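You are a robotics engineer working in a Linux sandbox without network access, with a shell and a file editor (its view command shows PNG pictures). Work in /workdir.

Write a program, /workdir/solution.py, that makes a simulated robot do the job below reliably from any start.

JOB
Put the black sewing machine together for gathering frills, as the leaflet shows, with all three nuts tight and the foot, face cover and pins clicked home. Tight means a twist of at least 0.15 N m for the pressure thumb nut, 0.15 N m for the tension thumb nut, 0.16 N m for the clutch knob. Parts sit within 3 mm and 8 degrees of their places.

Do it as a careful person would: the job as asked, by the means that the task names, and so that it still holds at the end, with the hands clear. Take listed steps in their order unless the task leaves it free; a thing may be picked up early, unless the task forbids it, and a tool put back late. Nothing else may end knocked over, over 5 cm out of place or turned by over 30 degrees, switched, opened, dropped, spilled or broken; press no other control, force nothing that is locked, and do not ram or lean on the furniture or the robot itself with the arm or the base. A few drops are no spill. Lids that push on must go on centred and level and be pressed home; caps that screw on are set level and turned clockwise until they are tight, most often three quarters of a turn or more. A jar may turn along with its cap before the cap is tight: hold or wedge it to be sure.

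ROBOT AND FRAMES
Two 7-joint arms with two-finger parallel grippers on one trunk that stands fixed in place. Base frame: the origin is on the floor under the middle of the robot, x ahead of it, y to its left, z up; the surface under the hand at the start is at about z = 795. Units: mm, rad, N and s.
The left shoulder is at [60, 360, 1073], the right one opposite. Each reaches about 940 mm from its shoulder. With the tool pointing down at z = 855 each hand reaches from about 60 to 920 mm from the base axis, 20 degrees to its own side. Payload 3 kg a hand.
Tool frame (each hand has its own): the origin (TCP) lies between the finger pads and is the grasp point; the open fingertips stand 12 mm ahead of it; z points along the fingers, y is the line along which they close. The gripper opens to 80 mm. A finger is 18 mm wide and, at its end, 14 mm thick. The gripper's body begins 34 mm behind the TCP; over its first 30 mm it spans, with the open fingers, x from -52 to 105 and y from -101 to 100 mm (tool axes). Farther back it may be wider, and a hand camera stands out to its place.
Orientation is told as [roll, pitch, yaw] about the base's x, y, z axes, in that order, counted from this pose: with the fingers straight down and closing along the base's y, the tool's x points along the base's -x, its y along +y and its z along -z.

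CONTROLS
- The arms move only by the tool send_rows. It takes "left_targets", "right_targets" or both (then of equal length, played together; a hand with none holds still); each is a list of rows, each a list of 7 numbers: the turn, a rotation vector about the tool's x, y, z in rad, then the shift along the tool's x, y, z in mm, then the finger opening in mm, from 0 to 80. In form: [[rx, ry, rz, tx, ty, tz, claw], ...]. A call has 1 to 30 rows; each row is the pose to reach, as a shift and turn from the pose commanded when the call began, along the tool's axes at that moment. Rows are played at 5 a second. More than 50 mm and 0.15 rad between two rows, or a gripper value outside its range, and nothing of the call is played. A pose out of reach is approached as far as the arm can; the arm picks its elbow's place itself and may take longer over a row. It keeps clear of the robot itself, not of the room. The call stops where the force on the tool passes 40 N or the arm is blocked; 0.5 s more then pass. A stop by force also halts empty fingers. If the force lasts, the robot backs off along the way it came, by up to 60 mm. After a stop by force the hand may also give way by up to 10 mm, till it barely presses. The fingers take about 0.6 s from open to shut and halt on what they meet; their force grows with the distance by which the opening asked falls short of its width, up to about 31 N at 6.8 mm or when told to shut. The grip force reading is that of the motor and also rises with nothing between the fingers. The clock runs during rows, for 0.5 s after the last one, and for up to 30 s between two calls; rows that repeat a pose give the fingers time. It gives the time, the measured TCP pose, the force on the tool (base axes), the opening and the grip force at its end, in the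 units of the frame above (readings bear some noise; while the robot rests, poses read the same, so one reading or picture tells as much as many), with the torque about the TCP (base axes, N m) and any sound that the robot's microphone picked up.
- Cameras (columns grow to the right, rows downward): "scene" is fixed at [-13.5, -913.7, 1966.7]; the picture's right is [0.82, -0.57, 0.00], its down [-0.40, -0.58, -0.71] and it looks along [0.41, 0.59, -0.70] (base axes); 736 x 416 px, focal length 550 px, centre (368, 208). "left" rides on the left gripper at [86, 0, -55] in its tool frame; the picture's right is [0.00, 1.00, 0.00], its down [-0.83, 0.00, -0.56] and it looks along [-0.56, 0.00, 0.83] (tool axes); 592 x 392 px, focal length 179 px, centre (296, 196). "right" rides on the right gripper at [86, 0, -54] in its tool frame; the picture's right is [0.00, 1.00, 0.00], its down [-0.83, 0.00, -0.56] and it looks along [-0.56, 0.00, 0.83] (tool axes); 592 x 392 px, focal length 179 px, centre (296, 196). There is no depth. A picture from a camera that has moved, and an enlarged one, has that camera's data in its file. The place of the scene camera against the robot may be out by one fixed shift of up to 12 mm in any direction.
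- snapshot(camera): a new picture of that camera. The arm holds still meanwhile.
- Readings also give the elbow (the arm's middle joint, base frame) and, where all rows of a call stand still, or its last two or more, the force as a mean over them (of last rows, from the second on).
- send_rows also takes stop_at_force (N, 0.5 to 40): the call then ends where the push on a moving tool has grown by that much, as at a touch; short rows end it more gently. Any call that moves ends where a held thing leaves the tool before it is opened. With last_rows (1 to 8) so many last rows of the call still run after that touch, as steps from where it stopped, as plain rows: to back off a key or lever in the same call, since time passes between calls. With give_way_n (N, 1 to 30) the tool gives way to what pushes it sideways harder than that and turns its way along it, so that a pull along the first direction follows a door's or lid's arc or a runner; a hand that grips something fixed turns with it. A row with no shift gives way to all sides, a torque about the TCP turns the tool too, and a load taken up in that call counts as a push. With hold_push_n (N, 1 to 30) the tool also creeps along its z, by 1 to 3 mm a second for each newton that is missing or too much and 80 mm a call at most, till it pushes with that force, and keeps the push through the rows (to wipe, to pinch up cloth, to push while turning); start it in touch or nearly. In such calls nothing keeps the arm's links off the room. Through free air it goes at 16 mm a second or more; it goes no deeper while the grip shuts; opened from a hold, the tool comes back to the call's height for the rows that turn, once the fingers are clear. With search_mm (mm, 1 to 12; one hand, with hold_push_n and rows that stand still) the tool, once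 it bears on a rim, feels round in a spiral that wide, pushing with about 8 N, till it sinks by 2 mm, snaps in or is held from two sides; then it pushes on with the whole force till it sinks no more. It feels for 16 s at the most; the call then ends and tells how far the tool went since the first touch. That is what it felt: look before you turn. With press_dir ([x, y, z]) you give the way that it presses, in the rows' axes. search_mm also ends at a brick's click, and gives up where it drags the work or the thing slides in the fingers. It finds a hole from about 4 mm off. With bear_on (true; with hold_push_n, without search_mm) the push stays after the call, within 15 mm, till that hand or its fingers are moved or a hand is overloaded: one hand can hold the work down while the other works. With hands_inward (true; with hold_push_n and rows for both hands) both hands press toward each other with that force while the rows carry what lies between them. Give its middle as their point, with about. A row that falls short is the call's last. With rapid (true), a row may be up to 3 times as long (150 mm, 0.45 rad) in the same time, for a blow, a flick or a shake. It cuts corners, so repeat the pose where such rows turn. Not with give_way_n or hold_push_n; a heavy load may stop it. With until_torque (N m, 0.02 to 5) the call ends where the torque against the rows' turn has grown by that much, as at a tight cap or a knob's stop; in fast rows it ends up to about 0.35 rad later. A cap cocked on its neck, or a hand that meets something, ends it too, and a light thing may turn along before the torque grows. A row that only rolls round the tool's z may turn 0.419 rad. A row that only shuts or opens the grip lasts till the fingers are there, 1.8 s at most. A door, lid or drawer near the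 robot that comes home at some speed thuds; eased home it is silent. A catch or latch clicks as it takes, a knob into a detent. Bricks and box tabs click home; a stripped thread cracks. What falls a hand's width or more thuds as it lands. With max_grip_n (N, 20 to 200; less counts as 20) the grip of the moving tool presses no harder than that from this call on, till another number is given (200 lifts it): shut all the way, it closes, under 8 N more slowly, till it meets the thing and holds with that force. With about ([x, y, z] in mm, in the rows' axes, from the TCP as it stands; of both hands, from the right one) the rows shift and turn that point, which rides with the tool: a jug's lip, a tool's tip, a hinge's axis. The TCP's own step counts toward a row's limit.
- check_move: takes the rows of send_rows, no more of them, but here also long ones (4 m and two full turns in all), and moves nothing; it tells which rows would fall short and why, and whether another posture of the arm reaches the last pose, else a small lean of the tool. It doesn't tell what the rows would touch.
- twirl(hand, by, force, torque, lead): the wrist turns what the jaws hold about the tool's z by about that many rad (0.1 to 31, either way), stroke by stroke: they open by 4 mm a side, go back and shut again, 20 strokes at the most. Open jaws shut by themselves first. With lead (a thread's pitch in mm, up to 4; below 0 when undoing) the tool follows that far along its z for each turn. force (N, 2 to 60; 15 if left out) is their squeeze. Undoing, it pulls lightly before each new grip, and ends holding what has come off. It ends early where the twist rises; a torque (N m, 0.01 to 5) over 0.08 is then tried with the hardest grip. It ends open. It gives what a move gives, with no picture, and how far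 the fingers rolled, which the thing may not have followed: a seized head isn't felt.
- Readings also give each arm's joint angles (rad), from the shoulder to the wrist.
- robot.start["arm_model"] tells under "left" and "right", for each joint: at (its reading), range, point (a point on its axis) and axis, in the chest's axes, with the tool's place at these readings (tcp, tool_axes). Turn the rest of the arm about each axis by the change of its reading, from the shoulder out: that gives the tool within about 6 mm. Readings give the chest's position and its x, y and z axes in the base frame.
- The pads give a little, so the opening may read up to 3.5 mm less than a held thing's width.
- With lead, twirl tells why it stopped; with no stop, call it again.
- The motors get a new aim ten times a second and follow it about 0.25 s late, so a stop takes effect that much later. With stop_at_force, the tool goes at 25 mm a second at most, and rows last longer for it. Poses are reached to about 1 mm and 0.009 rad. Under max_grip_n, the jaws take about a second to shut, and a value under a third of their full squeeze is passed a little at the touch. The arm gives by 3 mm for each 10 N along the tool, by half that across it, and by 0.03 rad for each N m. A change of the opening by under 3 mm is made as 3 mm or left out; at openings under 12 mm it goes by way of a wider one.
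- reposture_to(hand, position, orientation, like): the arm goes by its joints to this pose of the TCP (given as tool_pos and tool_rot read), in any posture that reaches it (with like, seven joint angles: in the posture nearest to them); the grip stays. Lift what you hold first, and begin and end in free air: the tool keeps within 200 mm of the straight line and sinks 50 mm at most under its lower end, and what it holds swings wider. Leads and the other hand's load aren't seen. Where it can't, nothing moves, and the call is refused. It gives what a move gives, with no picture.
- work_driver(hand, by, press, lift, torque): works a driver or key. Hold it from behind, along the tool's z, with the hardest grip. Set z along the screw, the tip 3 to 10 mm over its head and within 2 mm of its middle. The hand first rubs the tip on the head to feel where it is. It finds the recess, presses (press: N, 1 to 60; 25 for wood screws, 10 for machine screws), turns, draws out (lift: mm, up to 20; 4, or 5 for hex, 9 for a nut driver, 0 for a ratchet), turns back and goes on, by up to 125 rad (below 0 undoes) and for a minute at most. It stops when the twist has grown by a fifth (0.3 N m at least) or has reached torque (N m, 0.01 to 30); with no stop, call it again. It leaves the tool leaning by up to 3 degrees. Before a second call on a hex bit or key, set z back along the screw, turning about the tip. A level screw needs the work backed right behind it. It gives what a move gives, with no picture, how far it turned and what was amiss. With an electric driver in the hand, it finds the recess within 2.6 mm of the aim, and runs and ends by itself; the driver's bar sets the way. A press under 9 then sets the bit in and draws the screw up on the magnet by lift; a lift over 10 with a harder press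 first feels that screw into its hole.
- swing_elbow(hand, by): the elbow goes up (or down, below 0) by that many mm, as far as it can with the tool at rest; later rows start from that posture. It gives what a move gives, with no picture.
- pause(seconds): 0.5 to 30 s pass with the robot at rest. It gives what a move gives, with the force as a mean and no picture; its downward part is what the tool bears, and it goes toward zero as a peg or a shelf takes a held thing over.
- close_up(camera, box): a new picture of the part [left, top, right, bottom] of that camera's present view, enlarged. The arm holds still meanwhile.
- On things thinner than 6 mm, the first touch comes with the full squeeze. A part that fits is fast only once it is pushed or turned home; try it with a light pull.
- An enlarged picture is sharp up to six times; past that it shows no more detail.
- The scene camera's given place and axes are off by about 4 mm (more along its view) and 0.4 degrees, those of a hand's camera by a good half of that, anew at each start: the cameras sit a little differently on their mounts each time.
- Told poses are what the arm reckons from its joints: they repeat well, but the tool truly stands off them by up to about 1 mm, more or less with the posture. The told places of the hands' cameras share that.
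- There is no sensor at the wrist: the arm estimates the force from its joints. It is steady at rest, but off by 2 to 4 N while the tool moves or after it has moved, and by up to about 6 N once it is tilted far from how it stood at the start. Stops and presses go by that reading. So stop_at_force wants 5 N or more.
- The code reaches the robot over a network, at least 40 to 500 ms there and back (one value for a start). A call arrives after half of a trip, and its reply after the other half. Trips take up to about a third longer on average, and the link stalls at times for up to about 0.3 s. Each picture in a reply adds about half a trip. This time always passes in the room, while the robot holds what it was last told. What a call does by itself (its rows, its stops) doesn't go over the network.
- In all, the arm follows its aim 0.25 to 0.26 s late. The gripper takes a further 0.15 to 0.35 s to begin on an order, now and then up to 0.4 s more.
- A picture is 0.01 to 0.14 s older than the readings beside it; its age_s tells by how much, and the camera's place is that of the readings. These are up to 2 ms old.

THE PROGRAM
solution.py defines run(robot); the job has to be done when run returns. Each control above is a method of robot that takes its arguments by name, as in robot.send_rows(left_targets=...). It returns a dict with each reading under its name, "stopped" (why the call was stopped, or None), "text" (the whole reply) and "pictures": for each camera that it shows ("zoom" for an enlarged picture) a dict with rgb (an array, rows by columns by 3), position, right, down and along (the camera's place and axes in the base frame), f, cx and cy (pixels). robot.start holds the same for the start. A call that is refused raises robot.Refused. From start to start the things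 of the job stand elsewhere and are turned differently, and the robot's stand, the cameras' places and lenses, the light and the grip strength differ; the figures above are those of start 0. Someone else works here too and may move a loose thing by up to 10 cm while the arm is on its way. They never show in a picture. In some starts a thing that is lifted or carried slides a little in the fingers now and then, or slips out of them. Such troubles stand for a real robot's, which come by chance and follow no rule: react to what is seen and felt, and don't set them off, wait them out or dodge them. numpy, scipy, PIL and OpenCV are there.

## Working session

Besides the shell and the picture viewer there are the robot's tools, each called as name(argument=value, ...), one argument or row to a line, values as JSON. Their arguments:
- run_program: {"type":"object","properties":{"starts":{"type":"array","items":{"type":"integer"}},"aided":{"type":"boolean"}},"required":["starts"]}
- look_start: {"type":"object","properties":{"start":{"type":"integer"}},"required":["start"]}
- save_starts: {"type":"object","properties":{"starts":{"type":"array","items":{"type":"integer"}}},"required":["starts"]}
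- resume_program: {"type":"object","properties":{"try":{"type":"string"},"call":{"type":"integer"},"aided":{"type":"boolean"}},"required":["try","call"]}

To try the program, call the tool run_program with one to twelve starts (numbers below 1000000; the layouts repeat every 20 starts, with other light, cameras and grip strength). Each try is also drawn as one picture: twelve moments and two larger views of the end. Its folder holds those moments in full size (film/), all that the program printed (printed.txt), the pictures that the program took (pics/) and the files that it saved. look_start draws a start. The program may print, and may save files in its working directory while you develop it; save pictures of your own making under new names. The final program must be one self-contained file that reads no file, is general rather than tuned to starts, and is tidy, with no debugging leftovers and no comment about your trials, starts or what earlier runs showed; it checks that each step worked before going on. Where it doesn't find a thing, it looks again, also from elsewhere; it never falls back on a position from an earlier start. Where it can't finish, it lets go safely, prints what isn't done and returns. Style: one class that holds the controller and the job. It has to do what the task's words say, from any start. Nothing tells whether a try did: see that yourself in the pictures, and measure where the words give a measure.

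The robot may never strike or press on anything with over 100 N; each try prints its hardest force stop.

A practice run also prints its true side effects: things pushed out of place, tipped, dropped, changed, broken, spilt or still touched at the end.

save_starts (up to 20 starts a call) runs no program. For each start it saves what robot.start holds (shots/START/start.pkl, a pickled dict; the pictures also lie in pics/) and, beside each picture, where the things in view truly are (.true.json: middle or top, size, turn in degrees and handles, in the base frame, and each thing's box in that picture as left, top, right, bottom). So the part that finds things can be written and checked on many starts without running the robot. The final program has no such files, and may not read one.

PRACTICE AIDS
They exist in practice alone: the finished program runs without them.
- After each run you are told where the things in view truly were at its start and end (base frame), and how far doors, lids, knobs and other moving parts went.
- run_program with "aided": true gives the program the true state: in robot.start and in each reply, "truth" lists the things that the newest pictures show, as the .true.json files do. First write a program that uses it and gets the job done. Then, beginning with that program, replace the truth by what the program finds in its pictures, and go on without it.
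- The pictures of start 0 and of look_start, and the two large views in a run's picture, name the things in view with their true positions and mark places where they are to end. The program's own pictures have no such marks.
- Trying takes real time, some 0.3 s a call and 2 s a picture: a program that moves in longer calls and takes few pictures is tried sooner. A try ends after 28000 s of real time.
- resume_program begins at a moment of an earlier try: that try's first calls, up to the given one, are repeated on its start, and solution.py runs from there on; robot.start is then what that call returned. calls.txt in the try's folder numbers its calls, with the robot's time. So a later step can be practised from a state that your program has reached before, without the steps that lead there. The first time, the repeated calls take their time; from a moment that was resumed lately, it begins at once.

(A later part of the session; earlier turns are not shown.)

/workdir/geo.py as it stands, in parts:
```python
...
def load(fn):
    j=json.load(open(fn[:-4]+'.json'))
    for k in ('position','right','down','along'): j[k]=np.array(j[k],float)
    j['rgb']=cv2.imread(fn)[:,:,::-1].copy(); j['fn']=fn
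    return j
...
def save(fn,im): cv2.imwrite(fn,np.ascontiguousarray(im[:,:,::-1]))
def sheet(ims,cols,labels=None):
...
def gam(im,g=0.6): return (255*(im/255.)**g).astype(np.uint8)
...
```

```bash
cd /workdir && cat geo.py ba.py lay.py feas.py feas2.py solution.py build.sh && cat shots/0/pics/000_scene.true.json | head -150
```

```text
import json, glob, numpy as np, cv2, pickle
def load(fn):
    j=json.load(open(fn[:-4]+'.json'))
    for k in ('position','right','down','along'): j[k]=np.array(j[k],float)
    j['rgb']=cv2.imread(fn)[:,:,::-1].copy(); j['fn']=fn
    return j
def proj(p,X):
    X=np.asarray(X,float)-p['position']
    z=X@p['along']
    return np.stack([p['cx']+p['f']*(X@p['right'])/z, p['cy']+p['f']*(X@p['down'])/z],-1)
def ray(p,uv):
    uv=np.asarray(uv,float)
    d=p['along']+((uv[...,:1]-p['cx'])*p['right']+(uv[...,1:]-p['cy'])*p['down'])/p['f']
    return d/np.linalg.norm(d,axis=-1,keepdims=True)
def hit(p,uv,z,n=(0,0,1)):
    n=np.array(n,float); d=ray(p,uv)
    return p['position']+d*((z-p['position']@n)/(d@n))[...,None]
def tri(obs):
    A=np.zeros((3,3)); b=np.zeros(3)
    for p,uv in obs:
        d=ray(p,uv); M=np.eye(3)-np.outer(d,d); A+=M; b+=M@p['position']
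    X=np.linalg.solve(A,b)
    return X,[float(np.linalg.norm(np.cross(ray(p,uv),X-p['position']))) for p,uv in obs]
def rect(p,O,ex,ey,W,H,s):
    """plane picture: pixel (i,j) = O+ex*(i-W/2)/s+ey*(j-H/2)/s"""
    i,j=np.meshgrid((np.arange(W)-W/2)/s,(np.arange(H)-H/2)/s)
    X=np.array(O,float)+i[...,None]*np.array(ex,float)+j[...,None]*np.array(ey,float)
    uv=proj(p,X).astype(np.float32)-0.5
    return cv2.remap(p['rgb'],uv[...,0],uv[...,1],cv2.INTER_CUBIC)
def save(fn,im): cv2.imwrite(fn,np.ascontiguousarray(im[:,:,::-1]))
def sheet(ims,cols,labels=None):
    h=max(i.shape[0] for i in ims); w=max(i.shape[1] for i in ims)
    rows=(len(ims)+cols-1)//cols
    o=np.zeros((rows*h,cols*w,3),np.uint8)
    for k,im in enumerate(ims):
        y,x=k//cols*h,k%cols*w
        if im.ndim==2: im=np.dstack([im]*3)
        o[y:y+im.shape[0],x:x+im.shape[1]]=im
        if labels is not None: cv2.putText(o,str(labels[k]),(x+4,y+16),0,0.55,(255,255,0),1,cv2.LINE_AA)
    return o
def gam(im,g=0.6): return (255*(im/255.)**g).astype(np.uint8)
def grid(p,O,ax,span,s,step=10,g=0.7):
    """ax: two of 'x','y','z' with sign, e.g. ('-y','-z')"""
    E={'x':np.array([1.,0,0]),'y':np.array([0,1.,0]),'z':np.array([0,0,1.])}
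    v=[(-1 if a[0]=='-' else 1)*E[a[-1]] for a in ax]; W,H=int(span[0]*s),int(span[1]*s)
    im=gam(rect(p,O,v[0],v[1],W,H,s),g).copy(); O=np.array(O,float)
    for k in (0,1):
        c=O@abs(v[k]); sg=v[k].sum()
        for t in range(int((c-span[k]/2)//step*step),int(c+span[k]/2)+1,step):
            u=int(round((W,H)[k]/2+(t-c)*sg*s))
            if not 0<=u<(W,H)[k]: continue
            if k==0: cv2.putText(im,str(t),(u-10,10),0,0.33,(255,255,0)); im[12:22,max(u,0):u+1]=(255,255,0); im[22::6,max(u,0):u+1]=(0,255,255)
            else: cv2.putText(im,str(t),(0,u-2),0,0.33,(255,255,0)); im[max(u,0):u+1,:26]=(255,255,0); im[max(u,0):u+1,26::6]=(0,255,255)
    return im
from geo import *
from scipy.optimize import least_squares
from scipy.spatial.transform import Rotation as Rot
from scipy import ndimage as ndi
def rv(v): return Rot.from_rotvec(v).as_matrix()
def corr(p,c):
    C=np.column_stack([p['right'],p['down'],p['along']]); u,_,vt=np.linalg.svd(C); C=u@vt
    q=dict(p); q['position']=p['position']+C@c[3:]; C=C@rv(c[:3]); q['right'],q['down'],q['along']=C.T
    return q
def diamonds(p,z=799):
    s=3; W,H=1500,900
    im=rect(p,[540,80,z],[0,-1,0],[-1,0,0],W,H,s).astype(np.float32)
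    y=(im[...,0]+im[...,1])/2-im[...,2]
    i,j=np.meshgrid(np.arange(-24,25)/s,np.arange(-24,25)/s)
    d=abs(i)+abs(j)
    T=cv2.GaussianBlur((((d<6.8)&(d>3.4))|(np.hypot(abs(i)-8.2,j)<1.6)).astype(np.float32),(0,0),1.5)
    m=cv2.matchTemplate(y,T,cv2.TM_CCOEFF_NORMED)
    pk=np.argwhere((m==ndi.maximum_filter(m,25))&(m>0.8)); out=[]
    for a,b in pk:
        if not(0<a<m.shape[0]-1 and 0<b<m.shape[1]-1): continue
        if im[a:a+49,b:b+49].sum(2).min()==0 or y[a:a+49,b:b+49].std()<5: continue
        da=(m[a-1,b]-m[a+1,b])/2/(m[a-1,b]-2*m[a,b]+m[a+1,b]); db=(m[a,b-1]-m[a,b+1])/2/(m[a,b-1]-2*m[a,b]+m[a,b+1])
        X=np.array([540-(a+da+24-H/2)/s,80-(b+db+24-W/2)/s,z]); out.append((X,proj(p,X)))
    return out
if __name__=='__main__':
    P={int(f[-12:-9]):load(f) for f in glob.glob('runs/004_start0/pics/*zoom.png')}
    obs=[]
    for k in (25,28,30,32,35,40,43,45,67,69,73,75,78):
        ds=diamonds(P[k]); n=0
        for X,uv in ds:
            side=0 if abs(X[0]-468)<6 else 1 if abs(X[0]-613)<6 else -1
            i=round((231-X[1])/16.3)
            if side>=0: obs.append((k,side,i,uv)); n+=1
        print(k,len(ds),n,[(round(X[0]),round(X[1])) for X,uv in ds][:4])
    ks=sorted(set(o[0] for o in obs))
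    def cams(x,k): return corr(corr(P[k],x[6:12] if k<38 else x[12:18]),x[18+6*ks.index(k):24+6*ks.index(k)])
    def res(x,w):
        r=[]
        for k in ks:
            o=[a for a in obs if a[0]==k]; c=cams(x,k)
            X=np.array([[(a[1]-.5)*x[4],-a[2]*x[5],0] for a in o])@rv([0,0,x[3]]).T+x[:3]
            r.append((proj(c,X)-np.array([a[3] for a in o])).ravel()/0.3)
        sg=np.array([.004]*3+[2]*3)
        return np.concatenate(r+[x[6:12]/sg,x[12:18]/sg,(x[18:].reshape(-1,6)/np.array([.001]*3+[.4]*3)/w).ravel()])
    for w in (0.01,1):
        x0=np.r_[540,231,799,0,145,16.3,np.zeros(12+6*len(ks))]
        s=least_squares(res,x0,args=(w,),loss='soft_l1',x_scale='jac'); x=s.x
        np.set_printoptions(precision=3,suppress=True,linewidth=150)
        print(x[:6],x[6:12],x[12:18],'rms px',0.3*np.median(abs(s.fun[:2*len(obs)]))*1.48)
    print(x[18:].reshape(-1,6)*[1000,1000,1000,1,1,1])
    pickle.dump({k:(cams(x,k) if k in ks else corr(P[k],x[6:12] if k<38 else x[12:18])) for k in P},open('P0.pkl','wb'))
from geo import *
ims=[];M={}
for s in range(20):
    d=pickle.load(open(f'shots/{s}/start.pkl','rb'))['pictures']
    best=(0,)
    acc=0
    for c in ('left','right'):
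        im=rect(d[c],[550,50,800.3],[0,-1,0],[-1,0,0],1000,600,1).astype(np.float32)
        y=np.clip((im[...,1]-im[...,2])-1.0*np.maximum(0,im[...,0]-im[...,1]-8),0,40)*(im.sum(2)<450)
        dark=(im.max(2)<90)&(im.max(2)>0)&(im[...,0]<im[...,1]+12)
        acc=acc+y*cv2.blur(dark.astype(np.float32),(1,25))
    for a in np.arange(-8,8.1,0.5):
        T=np.zeros((240,420),np.float32)
        for sx in (-71.5,71.5):
            cv2.line(T,(210-167,int(120+sx)),(210+70,int(120+sx)),1,7)
        T=cv2.warpAffine(T,cv2.getRotationMatrix2D((210,120),a,1),(420,240))
        m=cv2.matchTemplate(acc.astype(np.float32),T,cv2.TM_CCOEFF_NORMED); k=np.unravel_index(m.argmax(),m.shape)
        if m.max()>best[0]: best=(m.max(),550-(k[0]+120-300),50-(k[1]+210-500),a)
    print(s,np.round(best,2)); M[s]=best[1:]
    a=rect(d['right'],[best[1]+80,best[2]-30,740],[0,-1,0],[-1,0,0],490,290,0.33)
    ims.append(a)
pickle.dump(M,open('M.pkl','wb'))
save('v/a.png',sheet(ims[:18],3,list(range(20))))
from job import *
import pickle,time
np.set_printoptions(precision=2,suppress=True,linewidth=170)
M=pickle.load(open('M.pkl','rb')); M[9]=(440,-29,0)
class Fake: pass
def mk(s):
    r=Fake(); r.start=pickle.load(open(f'shots/{s}/start.pkl','rb')); J=SewingMachineJob(r)
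    J.machine=shift(M[s][0],M[s][1],800.3); J.fixed+=[box(*b,J.machine) for b in MACHINE+ROOM]
    J.fixed.append(box((0,6),(-213,213),(0,305),J.machine@shift(130,-420,TABLE)@turn(Y,29)))
    return J
def park(J,h):
    for o in HANDS:
        J.now[o+'_joint angles']=[0.0,-0.9,0,2.2,0,1.8,0]
if __name__=='__main__':
    J=mk(0); 
    print('self gap at sim limit',J.gap('right',[-0.468,-1.145,1.625,2.564,2.859,0.628,0.766]), 'leant',J.gap('left',[-1.695, 1.047, 1.206, 2.498, -1.967, 0.646, 0.487]))
    print(J.links('left',[0.0,-0.9,0,2.2,0,1.8,0])[0,7]@J.arms['left']['tool'])
    W={}
    W['case']=('left',shift(0,138,-5)@turn(Z,-135)@turn(Y,20)@DOWN,Z*110)
    W['case2']=('left',shift(0,138,-5)@turn(Z,45)@turn(Y,20)@DOWN,Z*110)
    W['case3']=('left',shift(0,138,-5)@turn(Z,-135)@turn(Y,-20)@DOWN,Z*110)
    W['bobbin']=('left',shift(0,138,-3)@turn(Z,-90)@turn(Y,-20)@DOWN,Z*110)
    W['foot']=('left',shift(-18,77,24)@turn(Y,-60)@DOWN,-X*60)
    W['footR']=('right',shift(-18,77,24)@turn(Y,-60)@DOWN,-X*60)
    W['face']=('left',shift(0,112,133)@turn(Z,90)@turn(Y,90)@DOWN,Y*70)
    for h in HANDS:
      for roll in (0,90,-90):
        W[f'tension{h[0]}{roll}']=(h,shift(-40,72,118)@turn(Z,180)@turn(Y,90)@DOWN@turn(Z,roll),-X*60)
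    W['wheel']=('right',shift(0,-215,147)@turn(Z,-90)@turn(Y,90)@DOWN,-Y*90)
    for h in HANDS:
        W['press'+h[0]]=(h,shift(0,74,220)@DOWN,Z*80)
        W['pin'+h[0]]=(h,shift(0,-83,230)@turn(Z,-90 if h=='left' else 90)@DOWN,Z*110)
    for k,(h,p,d) in W.items():
        out=[]
        for s in range(20):
            J=mk(s); park(J,h); J.claw[h]=30
            P=J.machine@p
            q,c=J.posture(h,[shift(*d)@P,P]); out.append(c)
            if s==0: q0=q; g=J.box_gap(*J.hand_balls(h,P,fingers=False),J.obstacles())
        print(k,g,q0,np.round(out,1))
from feas import *
def parts(J,hand,q):
    link=J.arms[hand]['link']; arm,radii,tools=J.arm_balls(hand,q); body,br=J.hand_balls(hand,tools,fingers=False)
    outer=np.hstack([arm[:,link>=5],body]),np.r_[radii[link>=5],br]; fore=(link==4)|(link==5)&(radii<40)
    return np.array([J.box_gap(arm[:,link>2],radii[link>2],J.obstacles()),J.ball_gap(*outer,arm[:,link<=2],radii[link<=2]),J.ball_gap(body[:,:-2],br[:-2],arm[:,fore],radii[fore]),J.box_gap(body,br,J.fixed[:3])]).T
J=mk(0); print(parts(J,'right',[-0.468,-1.145,1.625,2.564,2.859,0.628,0.766]))
def best(J,h,P,n=600):
    lo,hi=J.arms[h]['limits']
    q,g=J.solve(h,P,J.random.uniform(lo,hi,(n,7)),50); q=q[g]
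    if not len(q): return 'none'
    pp=parts(J,h,q); room=np.minimum(q-lo,hi-q).min(1)
    sc=np.minimum(pp.min(1),room*200); k=sc.argmax()
    return f'{len(q)} {q[k]} {pp[k].round()} room {room[k]:.2f}'
if __name__=='__main__':
  for s in (8,11,17,1,13):
    J=mk(s); park(J,'left')
    for h in HANDS:
      for x in (-40,-80):
        print(s,h,x,best(J,h,J.machine@shift(x,72,118)@turn(Z,180)@turn(Y,90)@DOWN))
    for x in (-18,-50): print(s,'foot',x,best(J,'left',J.machine@shift(x,77,24)@turn(Y,-60)@DOWN))
import sys; sys.path.insert(0,'/workdir')
from dev import *
def run(robot):
    D=Dev(robot)
    A={h:Arm(robot.start['arm_model'][h],np.array(robot.start['chest position'])) for h in ('left','right')}
    def go(h,p,R):
        q,e=A[h].ik(np.array(p,float),R,D.r[h+'_joint angles'])
        try: D.repo(h,p,R,q)
        except robot.Refused as ex: print('refused',ex)
        print('plan',q.round(2),round(e,1)); D.brief(h)
    Ry=lambda d: rv([0,-np.radians(d),0]); Rz=lambda d: rv([0,0,np.radians(d)])
    go('right',[640,-330,1060],Ry(20)@R0)
    for X in [(860,-300,905),(860,-390,905),(860,-470,905),(790,-230,845),(790,-300,845),(740,-370,780)]: D.zoom('right',X,60)
    go('right',[400,-300,1100],R0)
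    # low views, camera down
    h='left'
    go(h,[480,420,950],R0)
    go(h,[500,470,850],Ry(45)@R0)
    for X in [(572,473,758),(630,379,758),(690,400,790),(623,504,758)]: D.zoom(h,X,40)
    D.zoom(h,(650,420,780),110)
    go(h,[480,450,950],R0)
    go(h,[330,330,870],Rz(-80)@Ry(40)@R0)
    D.zoom(h,(351,225,756),45); D.zoom(h,(340,-86,756),45);D.zoom(h,(480,100,850),250); D.snap(h)
    go(h,[400,450,1000],R0)
    go(h,[400,560,850],Rz(-90)@Ry(45)@R0)
    D.zoom(h,(397,456,747),45); D.zoom(h,(443,362,751),60); D.zoom(h,(321,368,745),40)
    go(h,[400,450,1100],R0)
    h='right'
    go(h,[350,-450,950],R0)
    go(h,[440,-500,850],Rz(90)@Ry(45)@R0)
    D.zoom(h,(459,-256,754),60); D.zoom(h,(420,-390,750),45)
    go(h,[350,-300,1050],R0)
    go(h,[330,-50,1000],R0)
    go(h,[370,20,980],Ry(50)@R0)
    D.snap(h); D.zoom(h,(540,120,880),200); D.zoom(h,(540,-50,880),200)
    go(h,[400,-100,1150],R0)
cat src/[a-z]_*.py > job.py
{"time_s": 0.0, "things": [{"name": "bobbin case", "centre": [321.0, 368.0, 745.0], "size": [31.0, 31.0, 11.0], "yaw": 137.0, "tilt": 0, "foot_top_z": [740.0, 751.0]}, {"name": "wound bobbin", "centre": [806.0, 244.0, 746.0], "size": [19.0, 20.0, 12.0], "yaw": -155.0, "tilt": 0, "foot_top_z": [740.0, 751.0], "box": [370, 166, 376, 173]}, {"name": "bobbin cover plate", "centre": [397.0, 456.0, 747.0], "size": [67.0, 63.0, 14.0], "yaw": 64.0, "tilt": 0, "foot_top_z": [740.0, 754.0]}, {"name": "tension disc", "centre": [572.0, 473.0, 758.0], "size": [26.0, 26.0, 4.0], "yaw": -58.0, "tilt": 0, "foot_top_z": [756.0, 760.0], "box": [276, 153, 284, 159]}, {"name": "tension disc", "centre": [601.0, 426.0, 758.0], "size": [26.0, 26.0, 4.0], "yaw": -58.0, "tilt": 0, "foot_top_z": [756.0, 760.0], "box": [290, 157, 298, 163]}, {"name": "short spring", "centre": [575.0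, -246.0, 746.0], "size": [16.0, 16.0, 12.0], "yaw": 179.0, "tilt": 0, "foot_top_z": [740.0, 752.0], "box": [403, 294, 409, 302]}, {"name": "spoked hand wheel", "centre": [459.0, -256.0, 754.0], "size": [130.0, 130.0, 27.0], "yaw": -177.0, "tilt": 0, "foot_top_z": [740.0, 767.0], "box": [348, 297, 399, 343]}, {"name": "clutch washer", "centre": [630.0, 379.0, 758.0], "size": [31.0, 31.0, 4.0], "yaw": -58.0, "tilt": 0, "foot_top_z": [756.0, 760.0]}, {"name": "spool felt", "centre": [623.0, 504.0, 758.0], "size": [28.0, 29.0, 4.0], "yaw": -58.0, "tilt": 0, "foot_top_z": [756.0, 760.0], "box": [284, 143, 292, 149]}, {"name": "cotton reel", "centre": [633.0, -201.0, 761.0], "size": [30.0, 32.0, 42.0], "yaw": -52.0, "tilt": 0, "foot_top_z": [740.0, 782.0], "box": [407, 265, 420, 283]}, {"name": "spool felt", "centre": [652.0, 458.0, 758.0], "size": [28.0, 29.0, 4.0], "yaw": -58.0, "tilt": 0, "foot_top_z": [756.0, 760.0], "box": [298, 147, 306, 153]}, {"name": "cotton reel", "centre": [783.0, -57.0, 761.0], "size": [30.0, 32.0, 42.0], "yaw": 154.0, "tilt": 0, "foot_top_z": [740.0, 782.0], "box": [417, 213, 429, 230]}, {"name": "gathering foot", "centre": [351.0, 225.0, 756.0], "size": [18.0, 32.0, 32.0], "yaw": -128.0, "tilt": 90, "foot_top_z": [740.0, 772.0]}, {"name": "face cover", "centre": [443.0, 362.0, 751.0], "size": [122.0, 44.0, 23.0], "yaw": -9.0, "tilt": 0, "foot_top_z": [740.0, 763.0]}, {"name": "pressure thumb nut", "centre": [564.0, -192.0, 748.0], "size": [24.0, 24.0, 16.0], "yaw": 31.0, "tilt": 0, "foot_top_z": [740.0, 756.0], "box": [386, 281, 396, 291]}, {"name": "tension thumb nut", "centre": [340.0, -86.0, 746.0], "size": [26.0, 26.0, 13.0], "yaw": -176.0, "tilt": 0, "foot_top_z": [740.0, 753.0], "box": [297, 293, 307, 303]}]}
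```

View /workdir/start0/pics/000_scene.png

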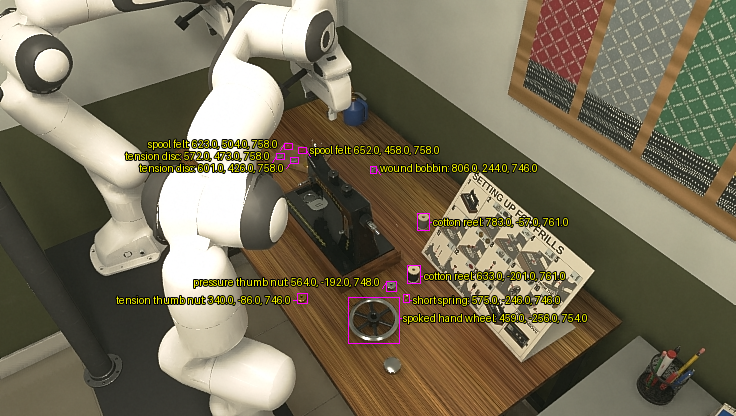

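```bash
cd /workdir && ls -la v runs runs/006_start0 runs/006_start0/pics runs/004_start0/pics | head -150; cat dev.py; python -c "
import pickle
d=pickle.load(open('shots/0/start.pkl','rb'))
print(d.keys()); print(d['text']); print(d['arm_model'])"
```

```text
runs:
total 28
drwxr-xr-x 7 agent agent 4096 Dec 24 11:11 .
drwxr-xr-x 9 agent agent 4096 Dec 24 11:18 ..
drwxr-xr-x 4 agent agent 4096 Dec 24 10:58 002_start0
drwxr-xr-x 3 agent agent 4096 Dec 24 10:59 003_start4
drwxr-xr-x 4 agent agent 4096 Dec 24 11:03 004_start0
drwxr-xr-x 4 agent agent 4096 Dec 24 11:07 005_start0
drwxr-xr-x 4 agent agent 4096 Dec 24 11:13 006_start0

runs/004_start0/pics:
total 9812
drwxr-xr-x 2 agent agent   4096 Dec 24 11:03 .
drwxr-xr-x 4 agent agent   4096 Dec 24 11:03 ..
-rw-r--r-- 1 agent agent    193 Jan  1  1970 000_left.json
-rw-r--r-- 1 agent agent 310247 Jan  1  1970 000_left.png
-rw-r--r-- 1 agent agent    192 Jan  1  1970 000_right.json
-rw-r--r-- 1 agent agent 303184 Jan  1  1970 000_right.png
-rw-r--r-- 1 agent agent    197 Jan  1  1970 000_scene.json
-rw-r--r-- 1 agent agent 491524 Jan  1  1970 000_scene.png
-rw-r--r-- 1 agent agent    194 Jan  1  1970 004_zoom.json
-rw-r--r-- 1 agent agent 293041 Jan  1  1970 004_zoom.png
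-rw-r--r-- 1 agent agent    191 Jan  1  1970 006_zoom.json
-rw-r--r-- 1 agent agent 294301 Jan  1  1970 006_zoom.png
-rw-r--r-- 1 agent agent    192 Jan  1  1970 008_zoom.json
-rw-r--r-- 1 agent agent 286385 Jan  1  1970 008_zoom.png
-rw-r--r-- 1 agent agent    194 Jan  1  1970 011_zoom.json
-rw-r--r-- 1 agent agent 284074 Jan  1  1970 011_zoom.png
-rw-r--r-- 1 agent agent    195 Jan  1  1970 014_zoom.json
-rw-r--r-- 1 agent agent 275704 Jan  1  1970 014_zoom.png
-rw-r--r-- 1 agent agent    193 Jan  1  1970 016_zoom.json
-rw-r--r-- 1 agent agent 272572 Jan  1  1970 016_zoom.png
-rw-r--r-- 1 agent agent    197 Jan  1  1970 019_zoom.json
-rw-r--r-- 1 agent agent 272736 Jan  1  1970 019_zoom.png
-rw-r--r-- 1 agent agent    195 Jan  1  1970 021_zoom.json
-rw-r--r-- 1 agent agent 266685 Jan  1  1970 021_zoom.png
-rw-r--r-- 1 agent agent    191 Jan  1  1970 025_zoom.json
-rw-r--r-- 1 agent agent 383135 Jan  1  1970 025_zoom.png
-rw-r--r-- 1 agent agent    196 Jan  1  1970 028_zoom.json
-rw-r--r-- 1 agent agent 365159 Jan  1  1970 028_zoom.png
-rw-r--r-- 1 agent agent    198 Jan  1  1970 030_zoom.json
-rw-r--r-- 1 agent agent 306462 Jan  1  1970 030_zoom.png
-rw-r--r-- 1 agent agent    199 Jan  1  1970 032_zoom.json
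-rw-r--r-- 1 agent agent 322944 Jan  1  1970 032_zoom.png
-rw-r--r-- 1 agent agent    200 Jan  1  1970 035_zoom.json
-rw-r--r-- 1 agent agent 384411 Jan  1  1970 035_zoom.png
-rw-r--r-- 1 agent agent    198 Jan  1  1970 040_zoom.json
-rw-r--r-- 1 agent agent 314167 Jan  1  1970 040_zoom.png
-rw-r--r-- 1 agent agent    195 Jan  1  1970 043_zoom.json
-rw-r--r-- 1 agent agent 326661 Jan  1  1970 043_zoom.png
-rw-r--r-- 1 agent agent    194 Jan  1  1970 045_zoom.json
-rw-r--r-- 1 agent agent 301433 Jan  1  1970 045_zoom.png
-rw-r--r-- 1 agent agent    197 Jan  1  1970 047_zoom.json
-rw-r--r-- 1 agent agent 272289 Jan  1  1970 047_zoom.png
-rw-r--r-- 1 agent agent    193 Jan  1  1970 051_zoom.json
-rw-r--r-- 1 agent agent 285693 Jan  1  1970 051_zoom.png
-rw-r--r-- 1 agent agent    194 Jan  1  1970 053_zoom.json
-rw-r--r-- 1 agent agent 289090 Jan  1  1970 053_zoom.png
-rw-r--r-- 1 agent agent    195 Jan  1  1970 056_zoom.json
-rw-r--r-- 1 agent agent 232796 Jan  1  1970 056_zoom.png
-rw-r--r-- 1 agent agent    194 Jan  1  1970 058_zoom.json
-rw-r--r-- 1 agent agent 241493 Jan  1  1970 058_zoom.png
-rw-r--r-- 1 agent agent    196 Jan  1  1970 060_zoom.json
-rw-r--r-- 1 agent agent 244922 Jan  1  1970 060_zoom.png
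-rw-r--r-- 1 agent agent    197 Jan  1  1970 063_zoom.json
-rw-r--r-- 1 agent agent 245823 Jan  1  1970 063_zoom.png
-rw-r--r-- 1 agent agent    197 Jan  1  1970 067_zoom.json
-rw-r--r-- 1 agent agent 337229 Jan  1  1970 067_zoom.png
-rw-r--r-- 1 agent agent    198 Jan  1  1970 069_zoom.json
-rw-r--r-- 1 agent agent 311510 Jan  1  1970 069_zoom.png
-rw-r--r-- 1 agent agent    192 Jan  1  1970 073_zoom.json
-rw-r--r-- 1 agent agent 287111 Jan  1  1970 073_zoom.png
-rw-r--r-- 1 agent agent    192 Jan  1  1970 075_zoom.json
-rw-r--r-- 1 agent agent 262681 Jan  1  1970 075_zoom.png
-rw-r--r-- 1 agent agent    190 Jan  1  1970 078_zoom.json
-rw-r--r-- 1 agent agent 281658 Jan  1  1970 078_zoom.png
-rw-r--r-- 1 agent agent    196 Jan  1  1970 079_scene.json
-rw-r--r-- 1 agent agent 496399 Jan  1  1970 079_scene.png

runs/006_start0:
total 1620
drwxr-xr-x 4 agent agent    4096 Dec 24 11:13 .
drwxr-xr-x 7 agent agent    4096 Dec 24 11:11 ..
-rw-r--r-- 1 agent agent     741 Jan  1  1970 calls.txt
drwxr-xr-x 2 agent agent    4096 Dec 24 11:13 film
-rw-r--r-- 1 agent agent 1624678 Jan  1  1970 film.png
drwxr-xr-x 2 agent agent    4096 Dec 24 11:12 pics
-rw-r--r-- 1 agent agent    5607 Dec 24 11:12 printed.txt
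-rw-r--r-- 1 agent agent    1620 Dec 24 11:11 solution.py

runs/006_start0/pics:
total 7960
drwxr-xr-x 2 agent agent   4096 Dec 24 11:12 .
drwxr-xr-x 4 agent agent   4096 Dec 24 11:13 ..
-rw-r--r-- 1 agent agent    193 Jan  1  1970 000_left.json
-rw-r--r-- 1 agent agent 310247 Jan  1  1970 000_left.png
-rw-r--r-- 1 agent agent    192 Jan  1  1970 000_right.json
-rw-r--r-- 1 agent agent 303184 Jan  1  1970 000_right.png
-rw-r--r-- 1 agent agent    197 Jan  1  1970 000_scene.json
-rw-r--r-- 1 agent agent 491524 Jan  1  1970 000_scene.png
-rw-r--r-- 1 agent agent    196 Jan  1  1970 002_zoom.json
-rw-r--r-- 1 agent agent 309687 Jan  1  1970 002_zoom.png
-rw-r--r-- 1 agent agent    196 Jan  1  1970 003_zoom.json
-rw-r--r-- 1 agent agent 311714 Jan  1  1970 003_zoom.png
-rw-r--r-- 1 agent agent    192 Jan  1  1970 004_zoom.json
-rw-r--r-- 1 agent agent 313190 Jan  1  1970 004_zoom.png
-rw-r--r-- 1 agent agent    193 Jan  1  1970 005_zoom.json
-rw-r--r-- 1 agent agent 287094 Jan  1  1970 005_zoom.png
-rw-r--r-- 1 agent agent    193 Jan  1  1970 006_zoom.json
-rw-r--r-- 1 agent agent 285069 Jan  1  1970 006_zoom.png
-rw-r--r-- 1 agent agent    193 Jan  1  1970 007_zoom.json
-rw-r--r-- 1 agent agent 292865 Jan  1  1970 007_zoom.png
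-rw-r--r-- 1 agent agent    195 Jan  1  1970 013_zoom.json
-rw-r--r-- 1 agent agent 272964 Jan  1  1970 013_zoom.png
-rw-r--r-- 1 agent agent    196 Jan  1  1970 014_zoom.json
-rw-r--r-- 1 agent agent 309087 Jan  1  1970 014_zoom.png
-rw-r--r-- 1 agent agent    198 Jan  1  1970 015_zoom.json
-rw-r--r-- 1 agent agent 314879 Jan  1  1970 015_zoom.png
-rw-r--r-- 1 agent agent    196 Jan  1  1970 016_zoom.json
-rw-r--r-- 1 agent agent 292144 Jan  1  1970 016_zoom.png
-rw-r--r-- 1 agent agent    194 Jan  1  1970 017_zoom.json
-rw-r--r-- 1 agent agent 323194 Jan  1  1970 017_zoom.png
-rw-r--r-- 1 agent agent    195 Jan  1  1970 020_zoom.json
-rw-r--r-- 1 agent agent 300337 Jan  1  1970 020_zoom.png
-rw-r--r-- 1 agent agent    198 Jan  1  1970 022_zoom.json
-rw-r--r-- 1 agent agent 261457 Jan  1  1970 022_zoom.png
-rw-r--r-- 1 agent agent    194 Jan  1  1970 023_zoom.json
-rw-r--r-- 1 agent agent 313256 Jan  1  1970 023_zoom.png
-rw-r--r-- 1 agent agent    195 Jan  1  1970 024_left.json
-rw-r--r-- 1 agent agent 326139 Jan  1  1970 024_left.png
-rw-r--r-- 1 agent agent    199 Jan  1  1970 028_zoom.json
-rw-r--r-- 1 agent agent 299586 Jan  1  1970 028_zoom.png
-rw-r--r-- 1 agent agent    199 Jan  1  1970 029_zoom.json
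-rw-r--r-- 1 agent agent 300799 Jan  1  1970 029_zoom.png
-rw-r--r-- 1 agent agent    199 Jan  1  1970 030_zoom.json
-rw-r--r-- 1 agent agent 308782 Jan  1  1970 030_zoom.png
-rw-r--r-- 1 agent agent    196 Jan  1  1970 036_zoom.json
-rw-r--r-- 1 agent agent 293782 Jan  1  1970 036_zoom.png
-rw-r--r-- 1 agent agent    194 Jan  1  1970 037_zoom.json
-rw-r--r-- 1 agent agent 279971 Jan  1  1970 037_zoom.png
-rw-r--r-- 1 agent agent    192 Jan  1  1970 042_right.json
-rw-r--r-- 1 agent agent 320011 Jan  1  1970 042_right.png
-rw-r--r-- 1 agent agent    192 Jan  1  1970 043_zoom.json
-rw-r--r-- 1 agent agent 269278 Jan  1  1970 043_zoom.png
-rw-r--r-- 1 agent agent    192 Jan  1  1970 044_zoom.json
-rw-r--r-- 1 agent agent 290258 Jan  1  1970 044_zoom.png

v:
total 42544
drwxr-xr-x 2 agent agent    4096 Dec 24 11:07 .
import numpy as np, pickle, json, cv2
from scipy.spatial.transform import Rotation as Rot
R0=np.diag([-1.,1,-1])
def rpy2R(r): return Rot.from_euler('xyz',r).as_matrix()@R0
def R2rpy(R): return Rot.from_matrix(R@R0).as_euler('xyz')
def rv(v): return Rot.from_rotvec(v).as_matrix()
def logR(R): return Rot.from_matrix(R).as_rotvec()
def unit(v): v=np.asarray(v,float); return v/np.linalg.norm(v)
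def frame(z,x):
    z=unit(z); x=np.asarray(x,float); x=unit(x-z*(x@z)); return np.column_stack([x,np.cross(z,x),z])
CAM=np.array([86.,0,-55]); CAMR=np.array([[0,1,0],[-.827,0,-.562],[-.562,0,.827]]).T
class Arm:
    def __init__(s,m,chest):
        s.at=np.array(m['at']); s.rng=np.array(m['range']); s.pt=np.array(m['point'])+chest; s.ax=np.array([unit(a) for a in m['axis']])
        s.tcp=np.array(m['tcp'])+chest; s.R=np.array(m['tool_axes']).T
    def fk(s,q):
        R=np.eye(3); t=np.zeros(3); P=[];A=[]
        for i in range(7):
            p=R@s.pt[i]+t; a=R@s.ax[i]; P.append(p);A.append(a)
            th=q[i]-s.at[i]; K=np.array([[0,-a[2],a[1]],[a[2],0,-a[0]],[-a[1],a[0],0]])
            Q=np.eye(3)+np.sin(th)*K+(1-np.cos(th))*K@K
            R=Q@R; t=Q@(t-p)+p
        return R@s.tcp+t,R@s.R,np.array(P),np.array(A)
    def ik(s,p,R,q0,it=60,null=0.1):
        q=np.array(q0,float); mid=s.rng.mean(1); half=(s.rng[:,1]-s.rng[:,0])/2
        for k in range(it):
            pp,RR,P,A=s.fk(q)
            e=np.r_[(p-pp)/300,logR(R@RR.T)]
            J=np.vstack([np.cross(A,pp-P).T/300,A.T])
            Ji=J.T@np.linalg.inv(J@J.T+1e-3*np.eye(6))
            dq=Ji@e
            if k<it-8: u=(q-mid)/half; dq+=(np.eye(7)-Ji@J)@(-null*u**5*4)
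            n=np.abs(dq).max()
            q=np.clip(q+dq*min(1,0.4/max(n,1e-9)),s.rng[:,0],s.rng[:,1])
        pp,RR,P,A=s.fk(q)
        return q,np.linalg.norm(p-pp)+300*np.linalg.norm(logR(R@RR.T))
    def margin(s,q): return np.minimum(q-s.rng[:,0],s.rng[:,1]-q)
class Dev:
    def __init__(s,robot):
        s.robot=robot; s.r=robot.start; s.cmd={}; s.open={}
        for h in ('left','right'):
            s.cmd[h]=s.pose(h); s.open[h]=80
    def pose(s,h): return np.array(s.r[h+'_tool_pos']),rpy2R(s.r[h+'_tool_rot'])
    def brief(s,h,tag=''):
        r=s.r
        print(tag,h,'t',r['time'],'p',r[h+'_tool_pos'],r[h+'_tool_rot'],'F',r[h+'_ft_force'],'M',r[h+'_moment'],'o',r[h+'_opening'],r[h+'_gripper_force'],'q',r[h+'_joint angles'],'STOP' if r['stopped'] else '',r['stopped'] or '')
        for l in r['text'].split('\n'):
            if not l.startswith(('time','left_','right_','chest','left joints','right joints')): print('    >>',l)
    def rows(s,h,p,R,o=None,step=40,rstep=0.13,hold=0):
        p0,Ra=s.cmd[h]; o=s.open[h] if o is None else o
        d=Ra.T@(np.asarray(p,float)-p0); w=logR(Ra.T@R)
        n=int(max(1,np.ceil(np.linalg.norm(d)/step),np.ceil(np.linalg.norm(w)/rstep)))
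        rows=[[*(w*k/n),*(d*k/n),o] for k in range(1,n+1)]
        return [[float(x) for x in r] for r in rows+[rows[-1]]*hold]
    def go(s,h,p,R=None,o=None,step=40,rstep=0.13,hold=0,**kw):
        R=s.cmd[h][1] if R is None else R; p=np.array(p,float)
        while True:
            rows=s.rows(h,p,R,o,step,rstep,hold); last=len(rows)<=30; rows=rows[:30]
            s.r=s.robot.send_rows(**{h+'_targets':rows},**kw)
            s.open[h]=rows[-1][6]
            p0,Ra=s.cmd[h]; s.cmd[h]=(p0+Ra@rows[-1][3:6],Ra@rv(rows[-1][:3]))
            if s.r['stopped'] or kw.get('hold_push_n') or np.linalg.norm(s.pose(h)[0]-s.cmd[h][0])>8:
                s.cmd[h]=s.pose(h); return s.r
            if last: return s.r
    def grip(s,h,o,hold=1,**kw): return s.go(h,s.cmd[h][0],o=o,hold=hold,**kw)
    def repo(s,h,p,R,like=None):
        kw={} if like is None else {'like':[float(x) for x in like]}
        s.r=s.robot.reposture_to(hand=h,position=[float(x) for x in p],orientation=[float(x) for x in R2rpy(R)],**kw)
        s.cmd[h]=s.pose(h); return s.r
    def snap(s,c): return s.robot.snapshot(camera=c)['pictures'][c]
    def cam(s,h):
        p,R=s.pose(h); C=R@CAMR
        return dict(position=p+R@CAM,right=C[:,0],down=C[:,1],along=C[:,2],f=179.4,cx=296,cy=196)
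    def zoom(s,h,X,size):
        c=s.cam(h); d=np.array(X,float)-c['position']; z=d@c['along']
        u,v=296+179.4*(d@c['right'])/z,196+179.4*(d@c['down'])/z
        hh=min(196,max(32.7,179.4*size/2/z)); w=hh*592/392
        u=np.clip(u,w,592-w); v=np.clip(v,hh,392-hh)
        return s.robot.close_up(camera=h,box=[float(u-w),float(v-hh),float(u+w),float(v+hh)])['pictures']['zoom']
    def view_pose(s,X,d,dist,x,off=0.0):
        """tool pose whose camera looks along d at X; x: rough direction of the tool's x"""
        C=frame(d,x); a=np.arctan2(.562,.827)
        R=C@rv([0,a-off,0])
        return np.array(X,float)-unit(d)*dist-R@CAM,R
dict_keys(['stopped', 'text', 'time', 'left_tool_pos', 'left_tool_rot', 'left_ft_force', 'left_moment', 'left_opening', 'left_gripper_force', 'left_joint angles', 'left_elbow', 'right_tool_pos', 'right_tool_rot', 'right_ft_force', 'right_moment', 'right_opening', 'right_gripper_force', 'right_joint angles', 'right_elbow', 'chest position', 'chest axes', 'pictures', 'arm_model'])
time: 0.0
left_tool_pos: [447.4, 484.2, 1231.6]
left_tool_rot: [0.002, 0.0, -0.002]
left_ft_force: [0.0, 0.0, 0.0]
left_moment: [0.0, 0.0, 0.0]
left_opening: 80.2
left_gripper_force: 0.2
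left_joint angles: [-0.244, -0.476, -0.051, 2.138, -0.024, 1.478, -0.288]
left_elbow: [-11.0, 346.9, 1391.9]
right_tool_pos: [485.2, 1.3, 1267.5]
right_tool_rot: [0.0, 0.0, 0.0]
right_ft_force: [0.0, 0.0, 0.0]
right_moment: [0.0, 0.0, 0.0]
right_opening: 80.2
right_gripper_force: 0.0
right_joint angles: [0.621, 0.012, 0.084, 1.548, -0.002, 1.581, 0.705]
right_elbow: [126.1, -304.0, 1388.0]
chest position: [0.1, 0.0, 1073.0]
chest axes: [[1.0, 0.0, 0.0], [0.0, 1.0, 0.0], [0.0, 0.0, 1.0]]
{'left': {'at': [-0.24452, -0.47613, -0.05061, 2.1382, -0.02409, 1.47882, -0.28885], 'range': [[-2.86234, 2.86234], [-1.72788, 1.72788], [-2.86234, 2.86234], [0.10472, 3.03687], [-2.86234, 2.86234], [-0.57596, 3.12414], [-3.64774, 2.07694]], 'point': [[60.0, 360.0, 0.0], [60.0, 360.0, 0.0], [-80.5, 324.9, 280.8], [-10.5, 346.7, 318.6], [362.9, 459.1, 365.6], [362.9, 459.1, 365.6], [447.3, 484.1, 258.6]], 'axis': [[0.0, 0.0, -1.0], [-0.2421, 0.9703, 0.0], [0.4448, 0.111, -0.8887], [-0.2854, 0.9581, -0.0232], [-0.955, -0.2822, 0.0916], [-0.2833, 0.959, 0.0009], [0.0, -0.0009, 1.0]], 'slides': [False, False, False, False, False, False, False], 'tcp': [447.3, 484.2, 158.6], 'tool_axes': [[-1.0, 0.0015, 0.0], [0.0015, 1.0, 0.0009], [0.0, 0.0009, -1.0]]}, 'right': {'at': [0.62151, 0.01292, 0.0836, 1.54723, -0.00105, 1.58109, 0.70511], 'range': [[-2.86234, 2.86234], [-1.72788, 1.72788], [-2.86234, 2.86234], [0.10472, 3.03687], [-2.86234, 2.86234], [-0.57596, 3.12414], [-3.64774, 2.07694]], 'point': [[60.0, -360.0, 0.0], [60.0, -360.0, 0.0], [63.3, -357.6, 316.0], [126.2, -304.1, 314.9], [418.0, -55.9, 401.4], [418.0, -55.9, 401.4], [485.0, 1.2, 294.5]], 'axis': [[0.0, 0.0, 1.0], [-0.5823, 0.813, 0.0], [0.0106, 0.0076, 0.9999], [-0.6481, 0.7615, 0.0011], [0.7615, 0.6481, 0.0105], [-0.6481, 0.7615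, 0.0], [0.0003, 0.0002, -1.0]], 'slides': [False, False, False, False, False, False, False], 'tcp': [485.0, 1.2, 194.5], 'tool_axes': [[-1.0, -0.0001, -0.0003], [-0.0001, 1.0, 0.0002], [0.0003, 0.0002, -1.0]]}}
```

```bash
cd /workdir && ls v | head -100; python - <<'E'
from geo import *
ims=[load(f'runs/006_start0/pics/{k:03d}_zoom.png')['rgb'] for k in (2,3,4,5,6,7)]
save('v/a.png',sheet(ims,3))
ims=[gam(load(f'runs/006_start0/pics/{k:03d}_zoom.png')['rgb'],0.8) for k in (13,14,15,16,17,20,22,28,29,30,36,37)]
save('v/b.png',sheet(ims,3))
E
```

```text
a.png
b.png
leaf.png
left_0.png
left_12.png
left_18.png
left_6.png
right_0.png
right_12.png
right_18.png
right_6.png
s0.png
s1.png
s2.png
s3.png
scene_0.png
scene_12.png
scene_18.png
scene_6.png
```

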